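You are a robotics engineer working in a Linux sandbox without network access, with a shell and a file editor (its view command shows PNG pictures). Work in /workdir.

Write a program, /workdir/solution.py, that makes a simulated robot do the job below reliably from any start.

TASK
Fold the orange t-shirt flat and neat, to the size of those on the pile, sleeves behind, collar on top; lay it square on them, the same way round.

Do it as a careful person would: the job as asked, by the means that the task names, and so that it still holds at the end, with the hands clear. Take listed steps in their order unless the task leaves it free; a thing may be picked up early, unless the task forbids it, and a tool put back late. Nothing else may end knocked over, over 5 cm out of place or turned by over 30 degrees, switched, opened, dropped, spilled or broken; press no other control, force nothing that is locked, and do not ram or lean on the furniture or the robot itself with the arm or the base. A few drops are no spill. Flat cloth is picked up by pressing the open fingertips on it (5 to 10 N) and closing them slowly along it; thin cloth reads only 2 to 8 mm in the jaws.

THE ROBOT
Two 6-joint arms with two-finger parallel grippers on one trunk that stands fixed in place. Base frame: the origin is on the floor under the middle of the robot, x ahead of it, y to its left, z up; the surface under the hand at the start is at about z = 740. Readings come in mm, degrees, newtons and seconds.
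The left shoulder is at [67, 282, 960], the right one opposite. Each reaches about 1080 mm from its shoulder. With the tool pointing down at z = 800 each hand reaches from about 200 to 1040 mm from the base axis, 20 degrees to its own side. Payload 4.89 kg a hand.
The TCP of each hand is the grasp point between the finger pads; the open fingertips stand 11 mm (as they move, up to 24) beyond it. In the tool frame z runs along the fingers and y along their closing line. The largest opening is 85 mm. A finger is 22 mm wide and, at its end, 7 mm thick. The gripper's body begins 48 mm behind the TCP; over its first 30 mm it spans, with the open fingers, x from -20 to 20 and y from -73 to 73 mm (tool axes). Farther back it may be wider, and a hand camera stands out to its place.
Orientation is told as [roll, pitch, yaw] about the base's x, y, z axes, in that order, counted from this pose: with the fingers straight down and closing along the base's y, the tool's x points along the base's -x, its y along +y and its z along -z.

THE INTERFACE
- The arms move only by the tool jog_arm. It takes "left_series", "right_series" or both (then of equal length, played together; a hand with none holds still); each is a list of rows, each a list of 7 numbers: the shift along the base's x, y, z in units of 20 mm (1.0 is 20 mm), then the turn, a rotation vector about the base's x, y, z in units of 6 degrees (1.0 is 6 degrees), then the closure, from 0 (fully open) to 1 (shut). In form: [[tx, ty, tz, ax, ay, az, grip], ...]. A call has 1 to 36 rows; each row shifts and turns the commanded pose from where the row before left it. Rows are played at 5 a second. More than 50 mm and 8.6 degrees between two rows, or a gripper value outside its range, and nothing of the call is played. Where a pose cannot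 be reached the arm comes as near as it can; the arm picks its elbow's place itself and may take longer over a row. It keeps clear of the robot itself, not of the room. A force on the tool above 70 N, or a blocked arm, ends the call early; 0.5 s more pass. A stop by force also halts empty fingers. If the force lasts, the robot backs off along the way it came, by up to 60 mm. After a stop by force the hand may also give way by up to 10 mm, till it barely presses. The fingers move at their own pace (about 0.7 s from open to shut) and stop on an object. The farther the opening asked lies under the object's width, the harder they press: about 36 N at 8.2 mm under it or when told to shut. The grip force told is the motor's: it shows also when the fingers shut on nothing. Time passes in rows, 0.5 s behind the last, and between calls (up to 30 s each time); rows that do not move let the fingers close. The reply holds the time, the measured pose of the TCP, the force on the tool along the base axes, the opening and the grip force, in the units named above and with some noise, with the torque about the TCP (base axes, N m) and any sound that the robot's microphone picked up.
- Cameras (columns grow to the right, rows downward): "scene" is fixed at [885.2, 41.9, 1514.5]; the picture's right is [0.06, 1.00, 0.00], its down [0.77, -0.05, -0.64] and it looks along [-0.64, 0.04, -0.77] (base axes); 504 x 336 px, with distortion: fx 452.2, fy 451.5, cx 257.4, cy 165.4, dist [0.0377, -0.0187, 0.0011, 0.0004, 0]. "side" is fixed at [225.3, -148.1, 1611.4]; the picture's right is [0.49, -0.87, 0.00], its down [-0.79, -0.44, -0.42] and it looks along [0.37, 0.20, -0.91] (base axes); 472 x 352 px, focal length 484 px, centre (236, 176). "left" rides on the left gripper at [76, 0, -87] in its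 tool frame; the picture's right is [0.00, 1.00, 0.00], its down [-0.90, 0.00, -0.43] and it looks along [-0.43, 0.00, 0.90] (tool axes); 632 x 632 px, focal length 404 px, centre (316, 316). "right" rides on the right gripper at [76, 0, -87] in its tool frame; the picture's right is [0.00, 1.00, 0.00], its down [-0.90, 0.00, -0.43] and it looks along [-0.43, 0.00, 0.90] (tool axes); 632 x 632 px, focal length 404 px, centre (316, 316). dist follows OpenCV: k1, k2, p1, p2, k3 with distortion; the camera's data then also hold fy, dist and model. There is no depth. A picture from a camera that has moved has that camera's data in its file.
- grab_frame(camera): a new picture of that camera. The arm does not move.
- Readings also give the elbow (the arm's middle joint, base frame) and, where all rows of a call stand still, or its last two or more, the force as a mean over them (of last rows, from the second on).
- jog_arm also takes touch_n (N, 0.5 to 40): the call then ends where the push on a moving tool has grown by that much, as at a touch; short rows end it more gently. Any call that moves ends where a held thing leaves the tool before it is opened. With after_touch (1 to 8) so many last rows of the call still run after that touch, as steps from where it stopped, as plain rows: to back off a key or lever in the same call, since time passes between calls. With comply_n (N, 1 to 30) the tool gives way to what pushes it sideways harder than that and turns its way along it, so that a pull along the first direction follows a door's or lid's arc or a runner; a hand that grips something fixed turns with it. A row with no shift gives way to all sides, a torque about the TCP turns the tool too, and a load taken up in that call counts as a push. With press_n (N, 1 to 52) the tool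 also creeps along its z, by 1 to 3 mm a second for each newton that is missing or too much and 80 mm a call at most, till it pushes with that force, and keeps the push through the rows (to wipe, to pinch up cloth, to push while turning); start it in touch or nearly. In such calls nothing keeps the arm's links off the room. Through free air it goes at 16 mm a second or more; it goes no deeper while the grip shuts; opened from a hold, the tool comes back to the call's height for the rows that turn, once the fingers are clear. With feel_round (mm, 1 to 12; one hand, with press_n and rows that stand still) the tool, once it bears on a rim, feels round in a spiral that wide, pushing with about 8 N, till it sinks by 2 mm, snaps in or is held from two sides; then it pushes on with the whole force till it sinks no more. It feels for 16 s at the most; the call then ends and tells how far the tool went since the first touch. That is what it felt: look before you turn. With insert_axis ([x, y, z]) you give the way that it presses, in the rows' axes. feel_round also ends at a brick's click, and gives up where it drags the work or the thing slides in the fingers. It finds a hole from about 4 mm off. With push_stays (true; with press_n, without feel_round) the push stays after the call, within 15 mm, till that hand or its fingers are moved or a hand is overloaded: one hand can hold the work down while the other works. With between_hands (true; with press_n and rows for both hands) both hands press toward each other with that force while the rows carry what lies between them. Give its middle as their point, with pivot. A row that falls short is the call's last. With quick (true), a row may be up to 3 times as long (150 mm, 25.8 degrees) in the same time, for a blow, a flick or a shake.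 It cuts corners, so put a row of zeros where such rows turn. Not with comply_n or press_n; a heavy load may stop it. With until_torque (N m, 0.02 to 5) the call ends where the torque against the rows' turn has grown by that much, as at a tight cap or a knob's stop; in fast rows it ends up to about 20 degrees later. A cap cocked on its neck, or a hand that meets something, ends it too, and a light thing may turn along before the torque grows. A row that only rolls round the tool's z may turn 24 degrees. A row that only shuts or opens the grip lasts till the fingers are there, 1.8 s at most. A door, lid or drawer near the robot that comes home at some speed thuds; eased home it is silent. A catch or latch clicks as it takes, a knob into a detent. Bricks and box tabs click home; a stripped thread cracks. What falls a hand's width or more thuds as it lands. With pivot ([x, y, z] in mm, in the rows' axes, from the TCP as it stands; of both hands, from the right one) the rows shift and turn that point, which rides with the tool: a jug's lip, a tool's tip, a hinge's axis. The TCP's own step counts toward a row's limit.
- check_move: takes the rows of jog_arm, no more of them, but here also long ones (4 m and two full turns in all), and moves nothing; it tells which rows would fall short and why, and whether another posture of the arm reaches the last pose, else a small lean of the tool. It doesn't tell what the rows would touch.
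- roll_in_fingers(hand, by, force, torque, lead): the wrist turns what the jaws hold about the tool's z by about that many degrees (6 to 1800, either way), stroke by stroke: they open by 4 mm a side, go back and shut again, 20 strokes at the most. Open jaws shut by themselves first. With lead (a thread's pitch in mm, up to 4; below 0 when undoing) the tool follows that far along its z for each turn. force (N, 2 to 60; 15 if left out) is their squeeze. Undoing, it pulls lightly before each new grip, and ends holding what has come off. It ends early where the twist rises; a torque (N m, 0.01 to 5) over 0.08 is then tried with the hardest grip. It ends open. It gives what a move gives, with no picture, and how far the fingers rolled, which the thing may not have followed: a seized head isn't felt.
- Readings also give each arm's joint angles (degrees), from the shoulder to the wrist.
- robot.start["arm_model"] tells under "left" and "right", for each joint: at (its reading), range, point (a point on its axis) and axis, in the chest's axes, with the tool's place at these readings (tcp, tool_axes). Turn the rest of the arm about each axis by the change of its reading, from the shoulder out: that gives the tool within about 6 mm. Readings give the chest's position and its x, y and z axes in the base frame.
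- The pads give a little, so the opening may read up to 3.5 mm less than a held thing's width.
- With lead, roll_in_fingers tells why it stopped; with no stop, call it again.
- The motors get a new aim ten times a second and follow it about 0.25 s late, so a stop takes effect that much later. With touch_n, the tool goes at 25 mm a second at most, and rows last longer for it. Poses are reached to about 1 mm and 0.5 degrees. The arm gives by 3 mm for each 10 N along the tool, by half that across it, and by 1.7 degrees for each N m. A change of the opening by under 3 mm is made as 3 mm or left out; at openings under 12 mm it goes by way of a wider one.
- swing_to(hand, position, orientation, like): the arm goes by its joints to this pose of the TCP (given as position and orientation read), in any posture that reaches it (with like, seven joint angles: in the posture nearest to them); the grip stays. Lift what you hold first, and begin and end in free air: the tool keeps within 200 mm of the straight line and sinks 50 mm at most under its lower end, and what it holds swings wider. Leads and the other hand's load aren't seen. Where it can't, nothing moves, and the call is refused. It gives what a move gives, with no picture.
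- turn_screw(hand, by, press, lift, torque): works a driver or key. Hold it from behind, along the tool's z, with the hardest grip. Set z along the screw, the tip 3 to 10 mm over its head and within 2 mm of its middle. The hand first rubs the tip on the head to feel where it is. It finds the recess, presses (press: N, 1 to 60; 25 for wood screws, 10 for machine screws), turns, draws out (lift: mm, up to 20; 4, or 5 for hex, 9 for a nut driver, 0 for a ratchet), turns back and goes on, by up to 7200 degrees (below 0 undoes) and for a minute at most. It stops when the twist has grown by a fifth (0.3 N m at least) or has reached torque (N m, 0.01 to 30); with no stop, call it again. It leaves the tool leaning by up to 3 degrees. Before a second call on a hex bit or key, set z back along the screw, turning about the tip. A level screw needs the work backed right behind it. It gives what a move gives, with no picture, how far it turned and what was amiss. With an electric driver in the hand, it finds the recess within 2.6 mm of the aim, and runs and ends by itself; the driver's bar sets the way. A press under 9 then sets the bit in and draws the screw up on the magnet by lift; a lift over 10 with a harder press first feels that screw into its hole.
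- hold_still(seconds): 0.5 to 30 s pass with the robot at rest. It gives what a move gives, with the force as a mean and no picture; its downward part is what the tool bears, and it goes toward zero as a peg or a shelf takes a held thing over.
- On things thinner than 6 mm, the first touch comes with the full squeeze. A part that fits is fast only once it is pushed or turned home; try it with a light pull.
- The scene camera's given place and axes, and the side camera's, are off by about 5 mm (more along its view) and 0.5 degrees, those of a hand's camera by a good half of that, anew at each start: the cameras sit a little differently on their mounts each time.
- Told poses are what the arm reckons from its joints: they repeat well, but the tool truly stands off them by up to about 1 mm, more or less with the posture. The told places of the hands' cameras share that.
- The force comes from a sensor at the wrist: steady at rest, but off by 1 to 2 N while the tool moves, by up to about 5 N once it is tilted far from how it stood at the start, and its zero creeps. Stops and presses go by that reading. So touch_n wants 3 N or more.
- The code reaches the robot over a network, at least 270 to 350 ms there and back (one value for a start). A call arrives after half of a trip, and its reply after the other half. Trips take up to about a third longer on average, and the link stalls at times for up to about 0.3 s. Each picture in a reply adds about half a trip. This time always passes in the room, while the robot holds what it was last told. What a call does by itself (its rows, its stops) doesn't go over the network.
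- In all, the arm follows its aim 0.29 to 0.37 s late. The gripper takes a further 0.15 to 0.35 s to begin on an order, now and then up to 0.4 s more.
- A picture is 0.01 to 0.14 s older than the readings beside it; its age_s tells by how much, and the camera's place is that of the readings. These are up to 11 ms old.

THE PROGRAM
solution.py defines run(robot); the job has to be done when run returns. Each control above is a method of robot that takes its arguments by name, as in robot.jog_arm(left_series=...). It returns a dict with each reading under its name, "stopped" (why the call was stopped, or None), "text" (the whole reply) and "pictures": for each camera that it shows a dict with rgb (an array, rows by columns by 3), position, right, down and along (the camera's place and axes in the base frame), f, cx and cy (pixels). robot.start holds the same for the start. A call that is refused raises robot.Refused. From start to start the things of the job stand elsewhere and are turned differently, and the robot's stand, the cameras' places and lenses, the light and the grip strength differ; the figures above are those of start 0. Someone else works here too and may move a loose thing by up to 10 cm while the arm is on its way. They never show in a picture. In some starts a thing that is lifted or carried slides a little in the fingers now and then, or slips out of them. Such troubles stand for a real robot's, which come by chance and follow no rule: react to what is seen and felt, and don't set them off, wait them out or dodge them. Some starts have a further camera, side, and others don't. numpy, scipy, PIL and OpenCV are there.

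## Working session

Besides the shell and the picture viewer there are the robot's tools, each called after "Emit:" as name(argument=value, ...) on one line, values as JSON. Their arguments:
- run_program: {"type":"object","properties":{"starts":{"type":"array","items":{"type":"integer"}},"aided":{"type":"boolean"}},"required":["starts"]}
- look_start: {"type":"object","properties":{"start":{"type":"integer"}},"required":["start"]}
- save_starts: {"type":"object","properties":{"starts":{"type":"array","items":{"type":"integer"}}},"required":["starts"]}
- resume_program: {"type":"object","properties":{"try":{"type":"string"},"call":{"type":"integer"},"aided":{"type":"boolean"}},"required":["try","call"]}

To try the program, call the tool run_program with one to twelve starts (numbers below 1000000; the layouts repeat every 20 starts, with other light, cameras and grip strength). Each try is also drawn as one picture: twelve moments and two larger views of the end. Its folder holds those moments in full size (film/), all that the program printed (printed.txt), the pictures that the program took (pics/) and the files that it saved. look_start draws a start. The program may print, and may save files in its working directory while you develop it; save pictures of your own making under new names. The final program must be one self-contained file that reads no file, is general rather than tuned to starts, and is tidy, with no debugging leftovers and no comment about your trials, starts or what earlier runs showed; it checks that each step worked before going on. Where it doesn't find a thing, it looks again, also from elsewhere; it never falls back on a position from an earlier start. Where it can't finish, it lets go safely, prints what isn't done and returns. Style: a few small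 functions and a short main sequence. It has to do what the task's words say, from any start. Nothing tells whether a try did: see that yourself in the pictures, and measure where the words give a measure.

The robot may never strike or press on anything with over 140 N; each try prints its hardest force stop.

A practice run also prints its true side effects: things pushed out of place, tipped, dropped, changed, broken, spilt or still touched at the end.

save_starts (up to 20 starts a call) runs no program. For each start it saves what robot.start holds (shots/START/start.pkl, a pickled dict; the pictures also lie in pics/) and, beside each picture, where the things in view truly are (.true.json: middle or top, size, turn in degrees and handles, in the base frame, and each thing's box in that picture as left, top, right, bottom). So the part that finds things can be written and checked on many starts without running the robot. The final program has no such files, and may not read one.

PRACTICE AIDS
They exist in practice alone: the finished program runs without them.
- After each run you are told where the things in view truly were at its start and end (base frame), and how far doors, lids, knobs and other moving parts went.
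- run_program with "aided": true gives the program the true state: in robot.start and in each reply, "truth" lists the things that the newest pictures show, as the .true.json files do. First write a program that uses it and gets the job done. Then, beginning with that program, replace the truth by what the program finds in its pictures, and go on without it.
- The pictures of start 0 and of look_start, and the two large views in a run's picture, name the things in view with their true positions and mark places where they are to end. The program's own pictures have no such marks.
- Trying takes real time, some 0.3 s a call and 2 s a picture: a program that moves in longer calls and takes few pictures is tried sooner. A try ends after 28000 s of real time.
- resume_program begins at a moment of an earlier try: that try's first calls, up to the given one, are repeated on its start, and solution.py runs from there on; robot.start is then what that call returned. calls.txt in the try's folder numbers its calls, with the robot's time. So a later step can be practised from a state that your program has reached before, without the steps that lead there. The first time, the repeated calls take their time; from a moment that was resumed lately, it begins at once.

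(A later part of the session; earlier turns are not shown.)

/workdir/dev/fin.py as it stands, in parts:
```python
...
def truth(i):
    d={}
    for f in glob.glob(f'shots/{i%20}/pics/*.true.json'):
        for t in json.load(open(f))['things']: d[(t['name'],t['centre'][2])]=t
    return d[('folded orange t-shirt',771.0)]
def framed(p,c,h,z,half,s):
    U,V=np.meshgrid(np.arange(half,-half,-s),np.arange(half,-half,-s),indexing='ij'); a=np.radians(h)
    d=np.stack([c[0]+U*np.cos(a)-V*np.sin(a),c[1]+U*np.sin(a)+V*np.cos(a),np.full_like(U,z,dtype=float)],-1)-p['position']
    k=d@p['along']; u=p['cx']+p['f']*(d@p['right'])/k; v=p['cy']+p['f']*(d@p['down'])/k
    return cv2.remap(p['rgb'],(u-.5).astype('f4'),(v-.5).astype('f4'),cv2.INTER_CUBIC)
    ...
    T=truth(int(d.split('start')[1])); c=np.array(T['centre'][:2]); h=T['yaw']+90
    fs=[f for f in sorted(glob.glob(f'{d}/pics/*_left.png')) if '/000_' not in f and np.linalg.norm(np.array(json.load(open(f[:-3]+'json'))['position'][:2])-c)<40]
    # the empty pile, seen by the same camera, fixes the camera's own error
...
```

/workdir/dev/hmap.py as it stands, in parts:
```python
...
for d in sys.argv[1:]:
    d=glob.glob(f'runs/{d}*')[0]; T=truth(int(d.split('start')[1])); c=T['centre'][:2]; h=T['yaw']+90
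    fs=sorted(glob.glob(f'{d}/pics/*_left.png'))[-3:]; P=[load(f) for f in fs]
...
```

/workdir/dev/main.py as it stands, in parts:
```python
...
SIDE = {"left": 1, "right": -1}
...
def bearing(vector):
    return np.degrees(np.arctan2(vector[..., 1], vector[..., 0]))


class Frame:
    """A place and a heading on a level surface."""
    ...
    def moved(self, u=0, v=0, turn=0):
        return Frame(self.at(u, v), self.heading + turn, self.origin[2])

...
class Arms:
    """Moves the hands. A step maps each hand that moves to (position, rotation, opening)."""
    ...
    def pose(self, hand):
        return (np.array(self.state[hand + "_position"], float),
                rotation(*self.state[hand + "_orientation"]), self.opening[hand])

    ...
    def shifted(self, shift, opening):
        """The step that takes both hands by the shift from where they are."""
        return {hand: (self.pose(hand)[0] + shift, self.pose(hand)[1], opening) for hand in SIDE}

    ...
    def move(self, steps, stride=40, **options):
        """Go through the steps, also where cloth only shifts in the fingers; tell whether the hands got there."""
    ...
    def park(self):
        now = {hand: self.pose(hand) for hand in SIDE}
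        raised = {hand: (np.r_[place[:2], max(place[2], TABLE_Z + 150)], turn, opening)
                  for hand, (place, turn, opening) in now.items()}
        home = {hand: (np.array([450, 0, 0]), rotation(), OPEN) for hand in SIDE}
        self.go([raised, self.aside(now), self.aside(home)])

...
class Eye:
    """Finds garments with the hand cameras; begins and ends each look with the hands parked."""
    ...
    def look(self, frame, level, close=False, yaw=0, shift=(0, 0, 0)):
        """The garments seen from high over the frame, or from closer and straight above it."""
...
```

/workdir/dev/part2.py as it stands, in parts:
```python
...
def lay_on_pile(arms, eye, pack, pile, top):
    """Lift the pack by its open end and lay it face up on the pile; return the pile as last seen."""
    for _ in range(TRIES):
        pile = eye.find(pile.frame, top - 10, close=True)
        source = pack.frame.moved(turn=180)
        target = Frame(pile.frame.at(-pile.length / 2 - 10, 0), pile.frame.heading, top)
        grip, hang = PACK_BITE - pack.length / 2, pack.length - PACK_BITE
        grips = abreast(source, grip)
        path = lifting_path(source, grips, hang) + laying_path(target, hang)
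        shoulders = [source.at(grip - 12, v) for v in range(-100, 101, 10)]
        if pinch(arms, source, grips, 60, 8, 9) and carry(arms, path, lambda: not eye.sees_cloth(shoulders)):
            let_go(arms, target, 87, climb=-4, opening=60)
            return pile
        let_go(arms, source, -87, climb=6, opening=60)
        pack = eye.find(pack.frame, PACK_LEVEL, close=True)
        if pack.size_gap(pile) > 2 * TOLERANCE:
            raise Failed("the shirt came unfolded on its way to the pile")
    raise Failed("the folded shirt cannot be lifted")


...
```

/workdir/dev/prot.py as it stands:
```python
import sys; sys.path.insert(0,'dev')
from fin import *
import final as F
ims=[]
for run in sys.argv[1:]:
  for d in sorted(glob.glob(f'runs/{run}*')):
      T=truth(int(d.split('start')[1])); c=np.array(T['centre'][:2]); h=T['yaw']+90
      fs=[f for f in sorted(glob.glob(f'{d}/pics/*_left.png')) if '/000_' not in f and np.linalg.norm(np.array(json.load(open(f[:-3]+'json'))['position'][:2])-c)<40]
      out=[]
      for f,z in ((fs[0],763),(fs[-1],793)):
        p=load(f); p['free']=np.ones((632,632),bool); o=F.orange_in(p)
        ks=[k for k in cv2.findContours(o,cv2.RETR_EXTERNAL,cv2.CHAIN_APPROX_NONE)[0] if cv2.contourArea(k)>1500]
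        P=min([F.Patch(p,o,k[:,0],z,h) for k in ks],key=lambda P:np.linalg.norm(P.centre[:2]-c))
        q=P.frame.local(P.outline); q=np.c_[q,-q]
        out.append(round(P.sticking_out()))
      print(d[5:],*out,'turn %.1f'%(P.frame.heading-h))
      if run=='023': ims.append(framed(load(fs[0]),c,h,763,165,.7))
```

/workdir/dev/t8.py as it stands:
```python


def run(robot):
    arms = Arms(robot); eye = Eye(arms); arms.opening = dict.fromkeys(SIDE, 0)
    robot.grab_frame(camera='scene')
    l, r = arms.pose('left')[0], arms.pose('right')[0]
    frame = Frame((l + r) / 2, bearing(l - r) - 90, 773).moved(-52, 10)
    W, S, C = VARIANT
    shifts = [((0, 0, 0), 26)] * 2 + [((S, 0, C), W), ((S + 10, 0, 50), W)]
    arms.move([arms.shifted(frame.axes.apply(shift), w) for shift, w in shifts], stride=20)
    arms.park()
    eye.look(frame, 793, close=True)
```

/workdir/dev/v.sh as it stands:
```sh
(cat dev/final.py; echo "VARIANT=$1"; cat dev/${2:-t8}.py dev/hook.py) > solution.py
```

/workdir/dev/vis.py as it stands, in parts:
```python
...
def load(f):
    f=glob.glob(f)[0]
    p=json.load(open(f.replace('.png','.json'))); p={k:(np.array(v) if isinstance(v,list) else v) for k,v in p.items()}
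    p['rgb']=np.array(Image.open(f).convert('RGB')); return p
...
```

```bash
cd /workdir; python3 dev/fin.py 031 4 0.9; python3 dev/prot.py 031
```

```text
031_start81 size 244 x 215 edges beyond pile: fold -8 collar 8 right 1 left -1
031_start82 size 245 x 220 edges beyond pile: fold -4 collar 5 right 0 left 4
031_start84 size 244 x 220 edges beyond pile: fold -1 collar 1 right 3 left 2
031_start85 size 244 x 219 edges beyond pile: fold -10 collar 10 right 6 left -3
031_start86 size 241 x 221 edges beyond pile: fold -10 collar 7 right 3 left 3
031_start89 size 245 x 227 edges beyond pile: fold -8 collar 9 right 7 left 4
031_start92 size 242 x 217 edges beyond pile: fold -5 collar 3 right -1 left 3
031_start93 size 239 x 216 edges beyond pile: fold -4 collar -0 right 2 left -1
031_start94 size 248 x 220 edges beyond pile: fold -6 collar 10 right -1 left 6
031_start95 size 239 x 224 edges beyond pile: fold -9 collar 4 right 4 left 5
031_start96 size 239 x 222 edges beyond pile: fold -4 collar -0 right 6 left 2
031_start97 size 246 x 223 edges beyond pile: fold -5 collar 7 right -1 left 9
031_start81 5 7 turn 0.8
031_start82 5 5 turn -1.5
031_start84 5 4 turn 0.0
031_start85 5 8 turn 0.2
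031_start86 5 6 turn -0.8
031_start89 5 11 turn -1.0
031_start92 5 4 turn -1.2
031_start93 6 4 turn 0.8
031_start94 5 7 turn -1.8
031_start95 6 5 turn -1.0
031_start96 5 4 turn 0.5
031_start97 5 4 turn -1.5
```

View /workdir/pics/m.png

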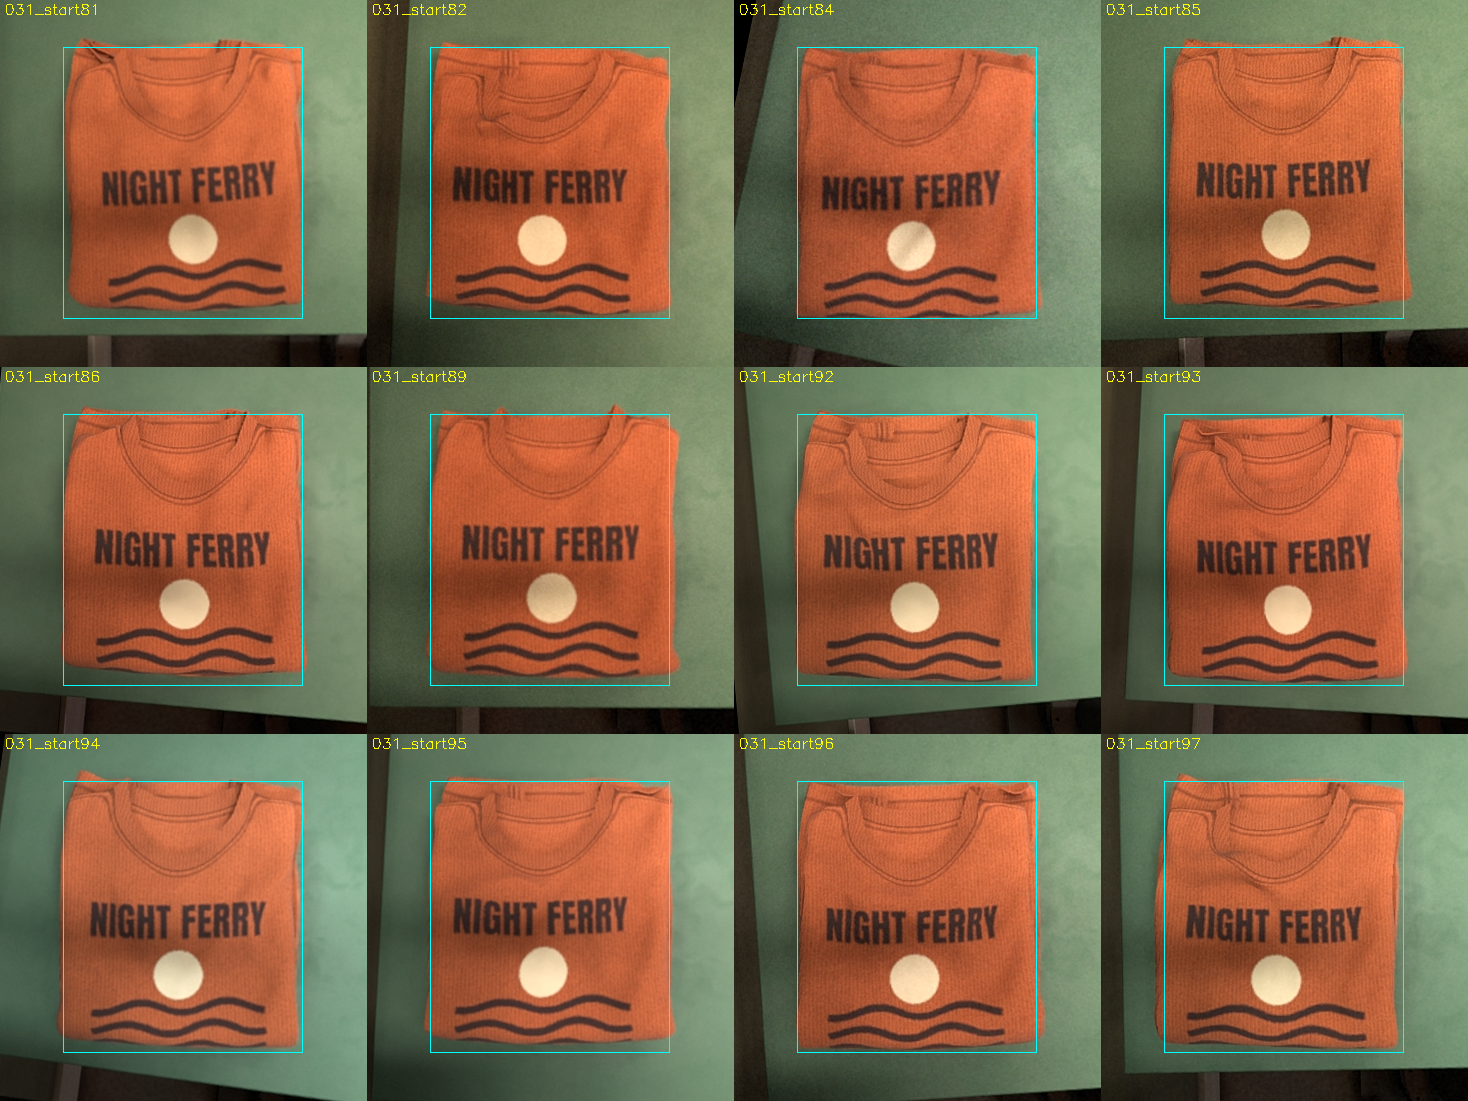

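```bash
cd /workdir; cat > dev/zoom.py <<'E'
import sys; sys.path.insert(0,'dev')
from fin import *
ims=[]; half=150; s=.45
for d in sys.argv[1:]:
    d=glob.glob(f'runs/{d}*')[0]
    T=truth(int(d.split('start')[1])); c=np.array(T['centre'][:2]); h=T['yaw']+90
    fs=[f for f in sorted(glob.glob(f'{d}/pics/*_left.png')) if np.linalg.norm(np.array(json.load(open(f[:-3]+'json'))['position'][:2])-c)<45]
    im=framed(load(fs[-1]),c,h,793,half,s)[:330,40:-40].copy(); im=cv2.convertScaleAbs(im,alpha=200/np.percentile(im[...,0],80))
    cv2.putText(im,d[5:],(4,14),0,.5,(255,255,0)); ims.append(im)
while len(ims)%2: ims.append(ims[0]*0)
Image.fromarray(np.vstack([np.hstack(ims[i:i+2]) for i in range(0,len(ims),2)])).save('pics/m.png')
E
python3 dev/zoom.py 031_start82 031_start92 031_start93 031_start97; for s in 82 97; do tail -30 runs/031_start$s/calls.txt | tr '\n' ';'; echo; ls runs/031_start$s/pics | grep png | tail -7| tr '\n' ' '; done
```

```text
66 195.9 s jog_arm;67 201.0 s jog_arm;68 204.6 s jog_arm;69 204.9 s grab_frame;70 208.4 s jog_arm;71 212.4 s jog_arm;72 212.7 s grab_frame;73 217.9 s jog_arm;74 222.3 s jog_arm;75 224.9 s jog_arm;76 230.4 s jog_arm;77 235.3 s jog_arm;78 239.3 s jog_arm;79 239.6 s grab_frame;80 244.9 s jog_arm;81 248.9 s jog_arm;82 249.2 s grab_frame;83 253.7 s jog_arm;84 260.7 s jog_arm;85 268.3 s jog_arm;86 269.6 s jog_arm;87 271.1 s jog_arm;88 271.5 s grab_frame;89 271.9 s grab_frame;90 280.0 s jog_arm;91 283.3 s jog_arm;92 290.0 s jog_arm;93 294.0 s jog_arm;94 294.3 s grab_frame;95 298.8 s jog_arm;
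092_left.png 096_left.png 105_left.png 108_left.png 116_left.png 117_right.png 123_left.png 66 202.1 s jog_arm;67 207.5 s jog_arm;68 211.1 s jog_arm;69 211.4 s grab_frame;70 215.0 s jog_arm;71 219.1 s jog_arm;72 219.4 s grab_frame;73 224.8 s jog_arm;74 229.2 s jog_arm;75 231.8 s jog_arm;76 237.6 s jog_arm;77 242.4 s jog_arm;78 246.4 s jog_arm;79 246.8 s grab_frame;80 252.2 s jog_arm;81 256.3 s jog_arm;82 256.6 s grab_frame;83 261.2 s jog_arm;84 268.4 s jog_arm;85 275.5 s jog_arm;86 276.9 s jog_arm;87 278.6 s jog_arm;88 279.0 s grab_frame;89 279.5 s grab_frame;90 287.6 s jog_arm;91 291.1 s jog_arm;92 297.7 s jog_arm;93 301.8 s jog_arm;94 302.2 s grab_frame;95 306.8 s jog_arm;
093_left.png 096_left.png 105_left.png 109_left.png 116_left.png 117_right.png 123_left.png 
```

View /workdir/pics/m.png

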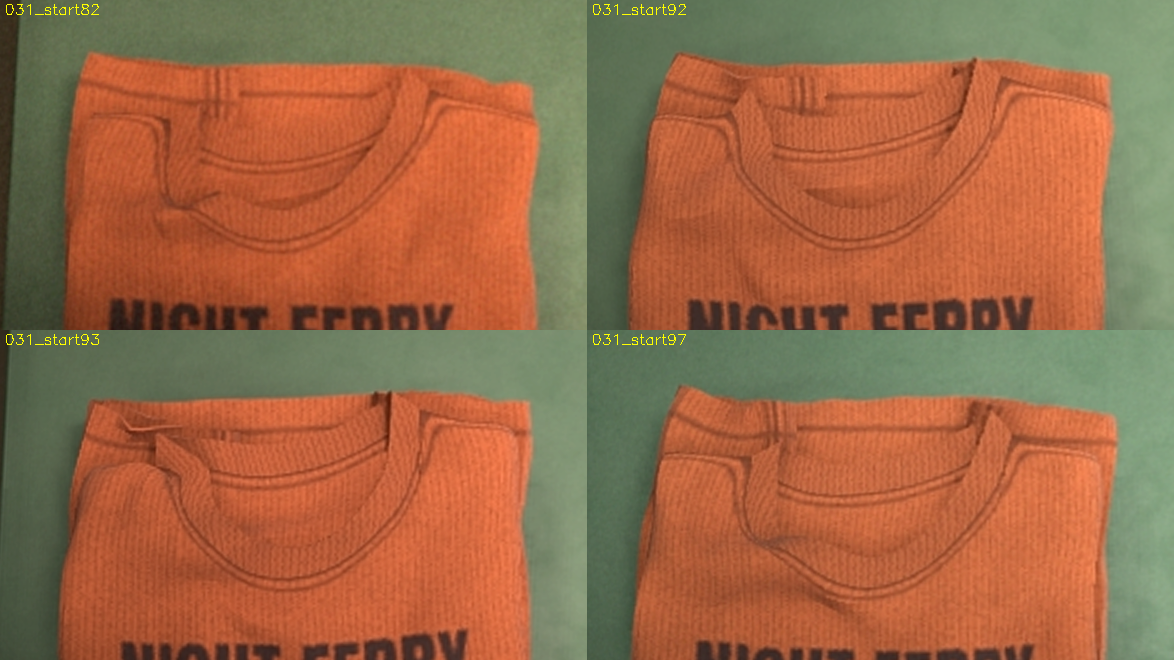

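```bash
cd /workdir; cp dev/final.py dev/final_031.py; sed -i "s/^    robot.grab_frame(camera='scene')/    robot.grab_frame(camera='scene'); robot.grab_frame(camera='right')/" dev/t8.py; bash dev/v.sh "(60,87,-12)"
```

```text
(no output)
```

Emit:
resume_program(try="031_start82", call=90, aided=true)

```text
start 82: the program ran to its end; ended at 300 s after 7 calls; force stops 0; side effects: none; picture: runs/032_start82/film.png
truly, at the start (base frame, mm): orange t-shirt middle [514.0, 40.0, 742.0], its own corners (two of the hem, then the upper outer ends) [[264.0, -155.0, 742.0], [245.0, 209.0, 743.0], [626.0, 321.0, 743.0], [655.0, -227.0, 743.0]], the middle of its top edge [738.0, 52.0, 742.0], 100% lying open; player knob middle [660.0, -300.0, 748.0], turned -90.0 degrees; player knob middle [590.0, -305.0, 748.0], turned -90.0 degrees; motor pulley middle [570.0, -365.0, 748.0], turned -90.0 degrees; small platter middle [705.0, -435.0, 746.0], turned -80.0 degrees; idler wheel middle [565.0, -427.0, 746.0], turned -90.0 degrees; folded orange t-shirt middle [428.0, 422.0, 771.0], turned -87.0 degrees; folded orange t-shirt middle [438.0, 428.0, 750.0], turned -90.0 degrees; single adapter middle [560.0, -500.0, 746.0], turned -90.0 degrees
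truly, at the end (base frame, mm): orange t-shirt middle [424.0, 422.0, 793.0], its own corners (two of the hem, then the upper outer ends) [[546.0, 466.0, 794.0], [545.0, 382.0, 791.0], [447.0, 452.0, 787.0], [405.0, 384.0, 794.0]], the middle of its top edge [526.0, 429.0, 787.0], 28% lying open; folded orange t-shirt middle [428.0, 422.0, 771.0], turned -87.0 degrees; player knob middle [590.0, -305.0, 748.0], turned -90.0 degrees; motor pulley middle [570.0, -365.0, 748.0], turned -90.0 degrees; folded orange t-shirt middle [438.0, 428.0, 750.0], turned -90.0 degrees; idler wheel middle [565.0, -427.0, 746.0], turned -90.0 degrees; player knob middle [660.0, -300.0, 748.0], turned -90.0 degrees; single adapter middle [560.0, -500.0, 746.0], turned -90.0 degrees; small platter middle [705.0, -435.0, 746.0], turned -80.0 degrees
```

```bash
cd /workdir; bash dev/v.sh "(26,70,0)"
```

```text
(no output)
```

Emit:
resume_program(try="031_start82", call=90, aided=true)

```text
start 82: the program ran to its end; ended at 300 s after 7 calls; force stops 0; side effects: none; picture: runs/033_start82/film.png
truly, at the start (base frame, mm): orange t-shirt middle [514.0, 40.0, 742.0], its own corners (two of the hem, then the upper outer ends) [[264.0, -155.0, 742.0], [245.0, 209.0, 743.0], [626.0, 321.0, 743.0], [655.0, -227.0, 743.0]], the middle of its top edge [738.0, 52.0, 742.0], 100% lying open; player knob middle [660.0, -300.0, 748.0], turned -90.0 degrees; player knob middle [590.0, -305.0, 748.0], turned -90.0 degrees; motor pulley middle [570.0, -365.0, 748.0], turned -90.0 degrees; small platter middle [705.0, -435.0, 746.0], turned -80.0 degrees; idler wheel middle [565.0, -427.0, 746.0], turned -90.0 degrees; folded orange t-shirt middle [428.0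, 422.0, 771.0], turned -87.0 degrees; folded orange t-shirt middle [438.0, 428.0, 750.0], turned -90.0 degrees; single adapter middle [560.0, -500.0, 746.0], turned -90.0 degrees
truly, at the end (base frame, mm): orange t-shirt middle [425.0, 423.0, 793.0], its own corners (two of the hem, then the upper outer ends) [[546.0, 466.0, 795.0], [546.0, 384.0, 791.0], [448.0, 452.0, 787.0], [406.0, 384.0, 794.0]], the middle of its top edge [529.0, 432.0, 787.0], 28% lying open; folded orange t-shirt middle [428.0, 422.0, 771.0], turned -87.0 degrees; player knob middle [590.0, -305.0, 748.0], turned -90.0 degrees; motor pulley middle [570.0, -365.0, 748.0], turned -90.0 degrees; folded orange t-shirt middle [438.0, 428.0, 750.0], turned -90.0 degrees; idler wheel middle [565.0, -427.0, 746.0], turned -90.0 degrees; player knob middle [660.0, -300.0, 748.0], turned -90.0 degrees; single adapter middle [560.0, -500.0, 746.0], turned -90.0 degrees; small platter middle [705.0, -435.0, 746.0], turned -80.0 degrees
```

```bash
cd /workdir; cp dev/final.py solution.py; grep -v "pic right" runs/03[23]*/log.txt | cut -c1-230; python3 dev/zoom.py 032 033; python3 - <<'E'
from PIL import Image
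import glob, numpy as np
a=Image.open('pics/m.png')
fs=[glob.glob('runs/032*/pics/*_scene.png')[0],'runs/031_start82/pics/116_left.png','runs/031_start82/pics/117_right.png']
o=Image.new('RGB',(a.width,a.height+336)); o.paste(a,(0,0)); x=0
for f in fs:
    im=Image.open(f).convert('RGB'); im=im.resize((im.width*336//im.height,336)); o.paste(im,(x,a.height)); x+=im.width
o.save('pics/m.png')
E
```

```text
runs/032_start82/log.txt:1  pic scene truth c (418 422 796) top 841.0 own (470 467 821) (475 369 826) (447 452 787) (405 385 794) neck (472 424 817)
runs/032_start82/log.txt:3  t=284.4 r=29 l (580 496 877) (-0 16 -89) F(-0 0 -1) w59.6 g0 | r (584 339 876) (0 -24 91) F(1 1 -0) w60.4 g0 
runs/032_start82/log.txt:4 park t=291.2 r=32 l (450 259 989) (0 -0 0) F(-0 1 -0) w85.2 g0 | r (450 -260 989) (-0 0 -0) F(1 1 0) w85.2 g0 
runs/032_start82/log.txt:5 look t=295.3 r=33 l (433 366 1099) (-0 11 -90) F(-0 -0 -0) w85.2 g0 
runs/032_start82/log.txt:6 picture/look pic left truth c (424 422 793) top 817.0 own (546 466 794) (545 382 791) (447 452 787) (405 384 794) neck (526 429 787)
runs/032_start82/log.txt:7 park/look t=300.0 r=36 l (450 260 990) (-0 0 0) F(-0 0 -0) w85.2 g0 | r (450 -260 990) (0 -0 0) F(0 1 0) w85.2 g0 
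runs/033_start82/log.txt:1  pic scene truth c (418 422 796) top 841.0 own (470 467 821) (475 369 826) (447 452 787) (405 385 794) neck (472 424 817)
runs/033_start82/log.txt:3  t=284.1 r=40 l (563 496 876) (-0 16 -89) F(-2 -0 -1) w25.6 g0 | r (568 338 876) (0 -24 91) F(0 0 -1) w26.4 g0 
runs/033_start82/log.txt:4 park t=290.9 r=44 l (451 260 990) (0 -0 0) F(-0 -0 0) w85.2 g0 | r (450 -260 989) (-0 0 -0) F(1 -0 0) w85.2 g0 
runs/033_start82/log.txt:5 look t=294.8 r=47 l (433 366 1100) (-0 11 -90) F(-1 0 -1) w85.2 g0 
runs/033_start82/log.txt:6 picture/look pic left truth c (425 423 793) top 817.0 own (546 466 795) (546 384 791) (448 452 787) (406 384 794) neck (529 432 787)
runs/033_start82/log.txt:7 park/look t=299.6 r=53 l (450 260 990) (0 -0 0) F(-1 0 -0) w85.2 g0 | r (449 -260 990) (-0 0 0) F(0 0 0) w85.2 g0 
```

View /workdir/pics/m.png

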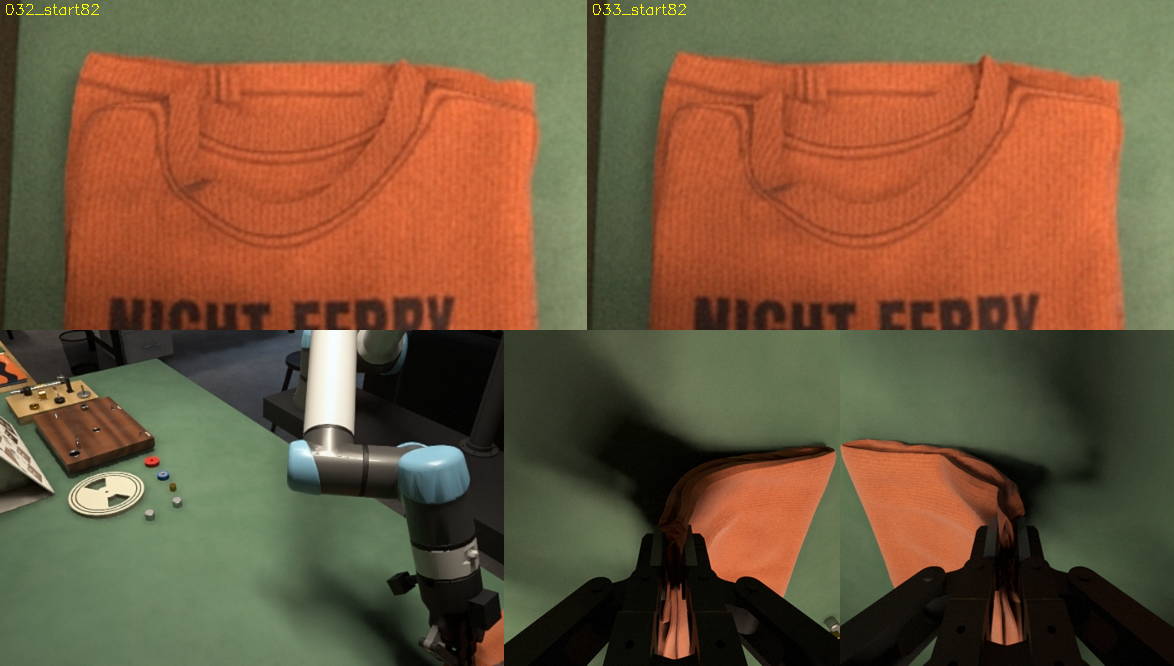

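```bash
cd /workdir; cat > dev/t9.py <<'E'


def run(robot):
    arms = Arms(robot); eye = Eye(arms); arms.opening = dict.fromkeys(SIDE, 0)
    robot.grab_frame(camera='right')
    l, r = arms.pose('left')[0], arms.pose('right')[0]
    frame = Frame((l + r) / 2, bearing(l - r) - 90, 773).moved(-52, 10)
    steps = [arms.shifted(0, 26)] * 2 + [arms.shifted(frame.axes.apply((u, 0, z)), w) for u, z, w in VARIANT]
    arms.move(steps[:-1], stride=20)
    arms.move(steps[-1:], stride=20)
    arms.park()
    eye.look(frame, 793, close=True)
E
bash dev/v.sh "[(87,-20,60),(100,50,60)]" t9
```

```text
(no output)
```

Emit:
resume_program(try="031_start82", call=90, aided=true)

```text
start 82: the program ran to its end; ended at 301 s after 7 calls; force stops 0; side effects: none; picture: runs/034_start82/film.png
truly, at the start (base frame, mm): orange t-shirt middle [514.0, 40.0, 742.0], its own corners (two of the hem, then the upper outer ends) [[264.0, -155.0, 742.0], [245.0, 209.0, 743.0], [626.0, 321.0, 743.0], [655.0, -227.0, 743.0]], the middle of its top edge [738.0, 52.0, 742.0], 100% lying open; player knob middle [660.0, -300.0, 748.0], turned -90.0 degrees; player knob middle [590.0, -305.0, 748.0], turned -90.0 degrees; motor pulley middle [570.0, -365.0, 748.0], turned -90.0 degrees; small platter middle [705.0, -435.0, 746.0], turned -80.0 degrees; idler wheel middle [565.0, -427.0, 746.0], turned -90.0 degrees; folded orange t-shirt middle [428.0, 422.0, 771.0], turned -87.0 degrees; folded orange t-shirt middle [438.0, 428.0, 750.0], turned -90.0 degrees; single adapter middle [560.0, -500.0, 746.0], turned -90.0 degrees
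truly, at the end (base frame, mm): orange t-shirt middle [437.0, 420.0, 793.0], its own corners (two of the hem, then the upper outer ends) [[557.0, 467.0, 790.0], [554.0, 385.0, 788.0], [452.0, 453.0, 786.0], [418.0, 381.0, 793.0]], the middle of its top edge [546.0, 431.0, 789.0], 27% lying open; folded orange t-shirt middle [428.0, 422.0, 771.0], turned -87.0 degrees; player knob middle [590.0, -305.0, 748.0], turned -90.0 degrees; motor pulley middle [570.0, -365.0, 748.0], turned -90.0 degrees; folded orange t-shirt middle [438.0, 428.0, 750.0], turned -90.0 degrees; idler wheel middle [565.0, -427.0, 746.0], turned -90.0 degrees; player knob middle [660.0, -300.0, 748.0], turned -90.0 degrees; single adapter middle [560.0, -500.0, 746.0], turned -90.0 degrees; small platter middle [705.0, -435.0, 746.0], turned -80.0 degrees
```

```bash
cd /workdir; bash dev/v.sh "[(19,-12,60),(87,-14,60),(100,50,60)]" t9
```

```text
(no output)
```

Emit:
resume_program(try="031_start82", call=90, aided=true)

```text
start 82: the program ran to its end; ended at 301 s after 7 calls; force stops 0; side effects: none; picture: runs/035_start82/film.png
truly, at the start (base frame, mm): orange t-shirt middle [514.0, 40.0, 742.0], its own corners (two of the hem, then the upper outer ends) [[264.0, -155.0, 742.0], [245.0, 209.0, 743.0], [626.0, 321.0, 743.0], [655.0, -227.0, 743.0]], the middle of its top edge [738.0, 52.0, 742.0], 100% lying open; player knob middle [660.0, -300.0, 748.0], turned -90.0 degrees; player knob middle [590.0, -305.0, 748.0], turned -90.0 degrees; motor pulley middle [570.0, -365.0, 748.0], turned -90.0 degrees; small platter middle [705.0, -435.0, 746.0], turned -80.0 degrees; idler wheel middle [565.0, -427.0, 746.0], turned -90.0 degrees; folded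 orange t-shirt middle [428.0, 422.0, 771.0], turned -87.0 degrees; folded orange t-shirt middle [438.0, 428.0, 750.0], turned -90.0 degrees; single adapter middle [560.0, -500.0, 746.0], turned -90.0 degrees
truly, at the end (base frame, mm): orange t-shirt middle [433.0, 421.0, 793.0], its own corners (two of the hem, then the upper outer ends) [[548.0, 467.0, 789.0], [550.0, 388.0, 790.0], [448.0, 453.0, 787.0], [415.0, 382.0, 793.0]], the middle of its top edge [533.0, 432.0, 790.0], 28% lying open; folded orange t-shirt middle [428.0, 422.0, 771.0], turned -87.0 degrees; player knob middle [590.0, -305.0, 748.0], turned -90.0 degrees; motor pulley middle [570.0, -365.0, 748.0], turned -90.0 degrees; folded orange t-shirt middle [438.0, 428.0, 750.0], turned -90.0 degrees; idler wheel middle [565.0, -427.0, 746.0], turned -90.0 degrees; player knob middle [660.0, -300.0, 748.0], turned -90.0 degrees; single adapter middle [560.0, -500.0, 746.0], turned -90.0 degrees; small platter middle [705.0, -435.0, 746.0], turned -80.0 degrees
```

Emit:
resume_program(try="024_start69", call=90, aided=true)

```text
start 69: the program ran to its end; ended at 296 s after 7 calls; force stops 0; side effects: none; picture: runs/036_start69/film.png
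truly, at the start (base frame, mm): orange t-shirt middle [514.0, 40.0, 742.0], its own corners (two of the hem, then the upper outer ends) [[264.0, -155.0, 742.0], [245.0, 209.0, 743.0], [626.0, 321.0, 743.0], [655.0, -227.0, 743.0]], the middle of its top edge [738.0, 52.0, 742.0], 100% lying open; player knob middle [590.0, -305.0, 748.0], turned -90.0 degrees; player knob middle [660.0, -300.0, 748.0], turned -90.0 degrees; motor pulley middle [570.0, -365.0, 748.0], turned -90.0 degrees; folded orange t-shirt middle [364.0, 390.0, 771.0], turned -90.0 degrees; folded orange t-shirt middle [373.0, 393.0, 750.0], turned -92.0 degrees; idler wheel middle [565.0, -427.0, 746.0], turned -90.0 degrees; small platter middle [705.0, -435.0, 746.0], turned -80.0 degrees; single adapter middle [560.0, -500.0, 746.0], turned -90.0 degrees
truly, at the end (base frame, mm): orange t-shirt middle [387.0, 394.0, 793.0], its own corners (two of the hem, then the upper outer ends) [[504.0, 427.0, 792.0], [504.0, 342.0, 796.0], [411.0, 427.0, 787.0], [363.0, 355.0, 793.0]], the middle of its top edge [503.0, 396.0, 789.0], 28% lying open; folded orange t-shirt middle [395.0, 391.0, 771.0], turned -90.0 degrees; folded orange t-shirt middle [403.0, 394.0, 750.0], turned -93.0 degrees; player knob middle [590.0, -305.0, 748.0], turned -90.0 degrees; motor pulley middle [570.0, -365.0, 748.0], turned -90.0 degrees; idler wheel middle [565.0, -427.0, 746.0], turned -90.0 degrees; player knob middle [660.0, -300.0, 748.0], turned -90.0 degrees; single adapter middle [560.0, -500.0, 746.0], turned -90.0 degrees; small platter middle [705.0, -435.0, 746.0], turned -80.0 degrees
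```

```bash
cd /workdir; bash dev/v.sh "[(87,-14,60),(100,50,60)]" t9
```

```text
(no output)
```

Emit:
resume_program(try="024_start69", call=90, aided=true)

```text
start 69: the program ran to its end; ended at 296 s after 7 calls; force stops 0; side effects: none; picture: runs/037_start69/film.png
truly, at the start (base frame, mm): orange t-shirt middle [514.0, 40.0, 742.0], its own corners (two of the hem, then the upper outer ends) [[264.0, -155.0, 742.0], [245.0, 209.0, 743.0], [626.0, 321.0, 743.0], [655.0, -227.0, 743.0]], the middle of its top edge [738.0, 52.0, 742.0], 100% lying open; player knob middle [590.0, -305.0, 748.0], turned -90.0 degrees; player knob middle [660.0, -300.0, 748.0], turned -90.0 degrees; motor pulley middle [570.0, -365.0, 748.0], turned -90.0 degrees; folded orange t-shirt middle [364.0, 390.0, 771.0], turned -90.0 degrees; folded orange t-shirt middle [373.0, 393.0, 750.0], turned -92.0 degrees; idler wheel middle [565.0, -427.0, 746.0], turned -90.0 degrees; small platter middle [705.0, -435.0, 746.0], turned -80.0 degrees; single adapter middle [560.0, -500.0, 746.0], turned -90.0 degrees
truly, at the end (base frame, mm): orange t-shirt middle [359.0, 394.0, 793.0], its own corners (two of the hem, then the upper outer ends) [[477.0, 426.0, 794.0], [472.0, 337.0, 794.0], [383.0, 427.0, 787.0], [333.0, 356.0, 793.0]], the middle of its top edge [474.0, 395.0, 789.0], 28% lying open; folded orange t-shirt middle [364.0, 390.0, 771.0], turned -90.0 degrees; player knob middle [590.0, -305.0, 748.0], turned -90.0 degrees; folded orange t-shirt middle [373.0, 393.0, 750.0], turned -92.0 degrees; motor pulley middle [570.0, -365.0, 748.0], turned -90.0 degrees; idler wheel middle [565.0, -427.0, 746.0], turned -90.0 degrees;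 player knob middle [660.0, -300.0, 748.0], turned -90.0 degrees; single adapter middle [560.0, -500.0, 746.0], turned -90.0 degrees; small platter middle [705.0, -435.0, 746.0], turned -80.0 degrees
```

```bash
cd /workdir; cp dev/final.py solution.py; grep -e "^2 " -e "look pic" runs/03[4-7]*/log.txt | cut -c6-230; python3 dev/zoom.py 034 035 036 037
```

```text
034_start82/log.txt:2  t=283.2 r=27 l (571 496 807) (-1 16 -89) F(-2 0 1) w60.0 g2 | r (574 338 807) (0 -24 91) F(0 1 1) w60.8 g0 
034_start82/log.txt:6 picture/look pic left truth c (437 420 793) top 820.0 own (557 467 790) (554 385 788) (452 453 786) (418 381 793) neck (546 431 789)
035_start82/log.txt:2  t=283.4 r=27 l (571 496 813) (-0 16 -89) F(-1 0 -0) w59.6 g1 | r (574 338 812) (0 -24 91) F(0 0 0) w60.4 g0 
035_start82/log.txt:6 picture/look pic left truth c (433 421 793) top 815.0 own (548 467 789) (550 388 790) (448 453 787) (415 382 793) neck (533 432 790)
036_start69/log.txt:2  t=279.0 r=37 l (505 457 809) (-0 16 -91) F(-2 0 3) w60.5 g2 | r (501 299 808) (0 -24 90) F(-1 -0 1) w60.5 g0 
036_start69/log.txt:6 picture/look pic left truth c (387 394 793) top 813.0 own (504 427 792) (504 342 796) (411 427 787) (363 355 793) neck (503 396 789)
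037_start69/log.txt:2  t=278.8 r=37 l (504 457 809) (-0 16 -91) F(-2 0 2) w60.1 g2 | r (501 298 808) (-0 -24 90) F(-0 0 -0) w60.5 g0 
037_start69/log.txt:6 picture/look pic left truth c (359 394 793) top 814.0 own (477 426 794) (472 337 794) (383 427 787) (333 356 793) neck (474 395 789)
```

View /workdir/pics/m.png

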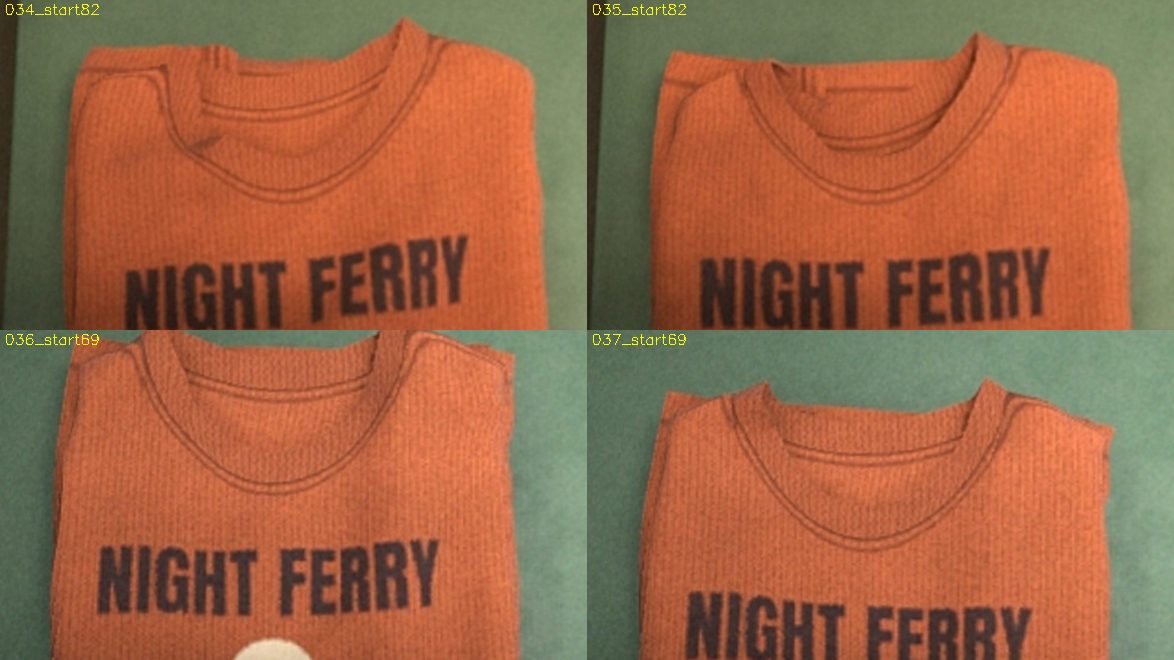

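```bash
cd /workdir; sed -i 's/let_go(arms, target, 87, climb=-4, opening=60)/let_go(arms, target, 87, climb=-10, opening=60)/; s|-pile.length / 2 - 10|-pile.length / 2 - 13|' dev/part2.py; cat dev/main.py dev/part2.py > dev/final.py; cp dev/final.py solution.py; diff dev/final_031.py solution.py
```

```text
501c501
<         target = Frame(pile.frame.at(-pile.length / 2 - 10, 0), pile.frame.heading, top)
---
>         target = Frame(pile.frame.at(-pile.length / 2 - 13, 0), pile.frame.heading, top)
507c507
<             let_go(arms, target, 87, climb=-4, opening=60)
---
>             let_go(arms, target, 87, climb=-10, opening=60)
```

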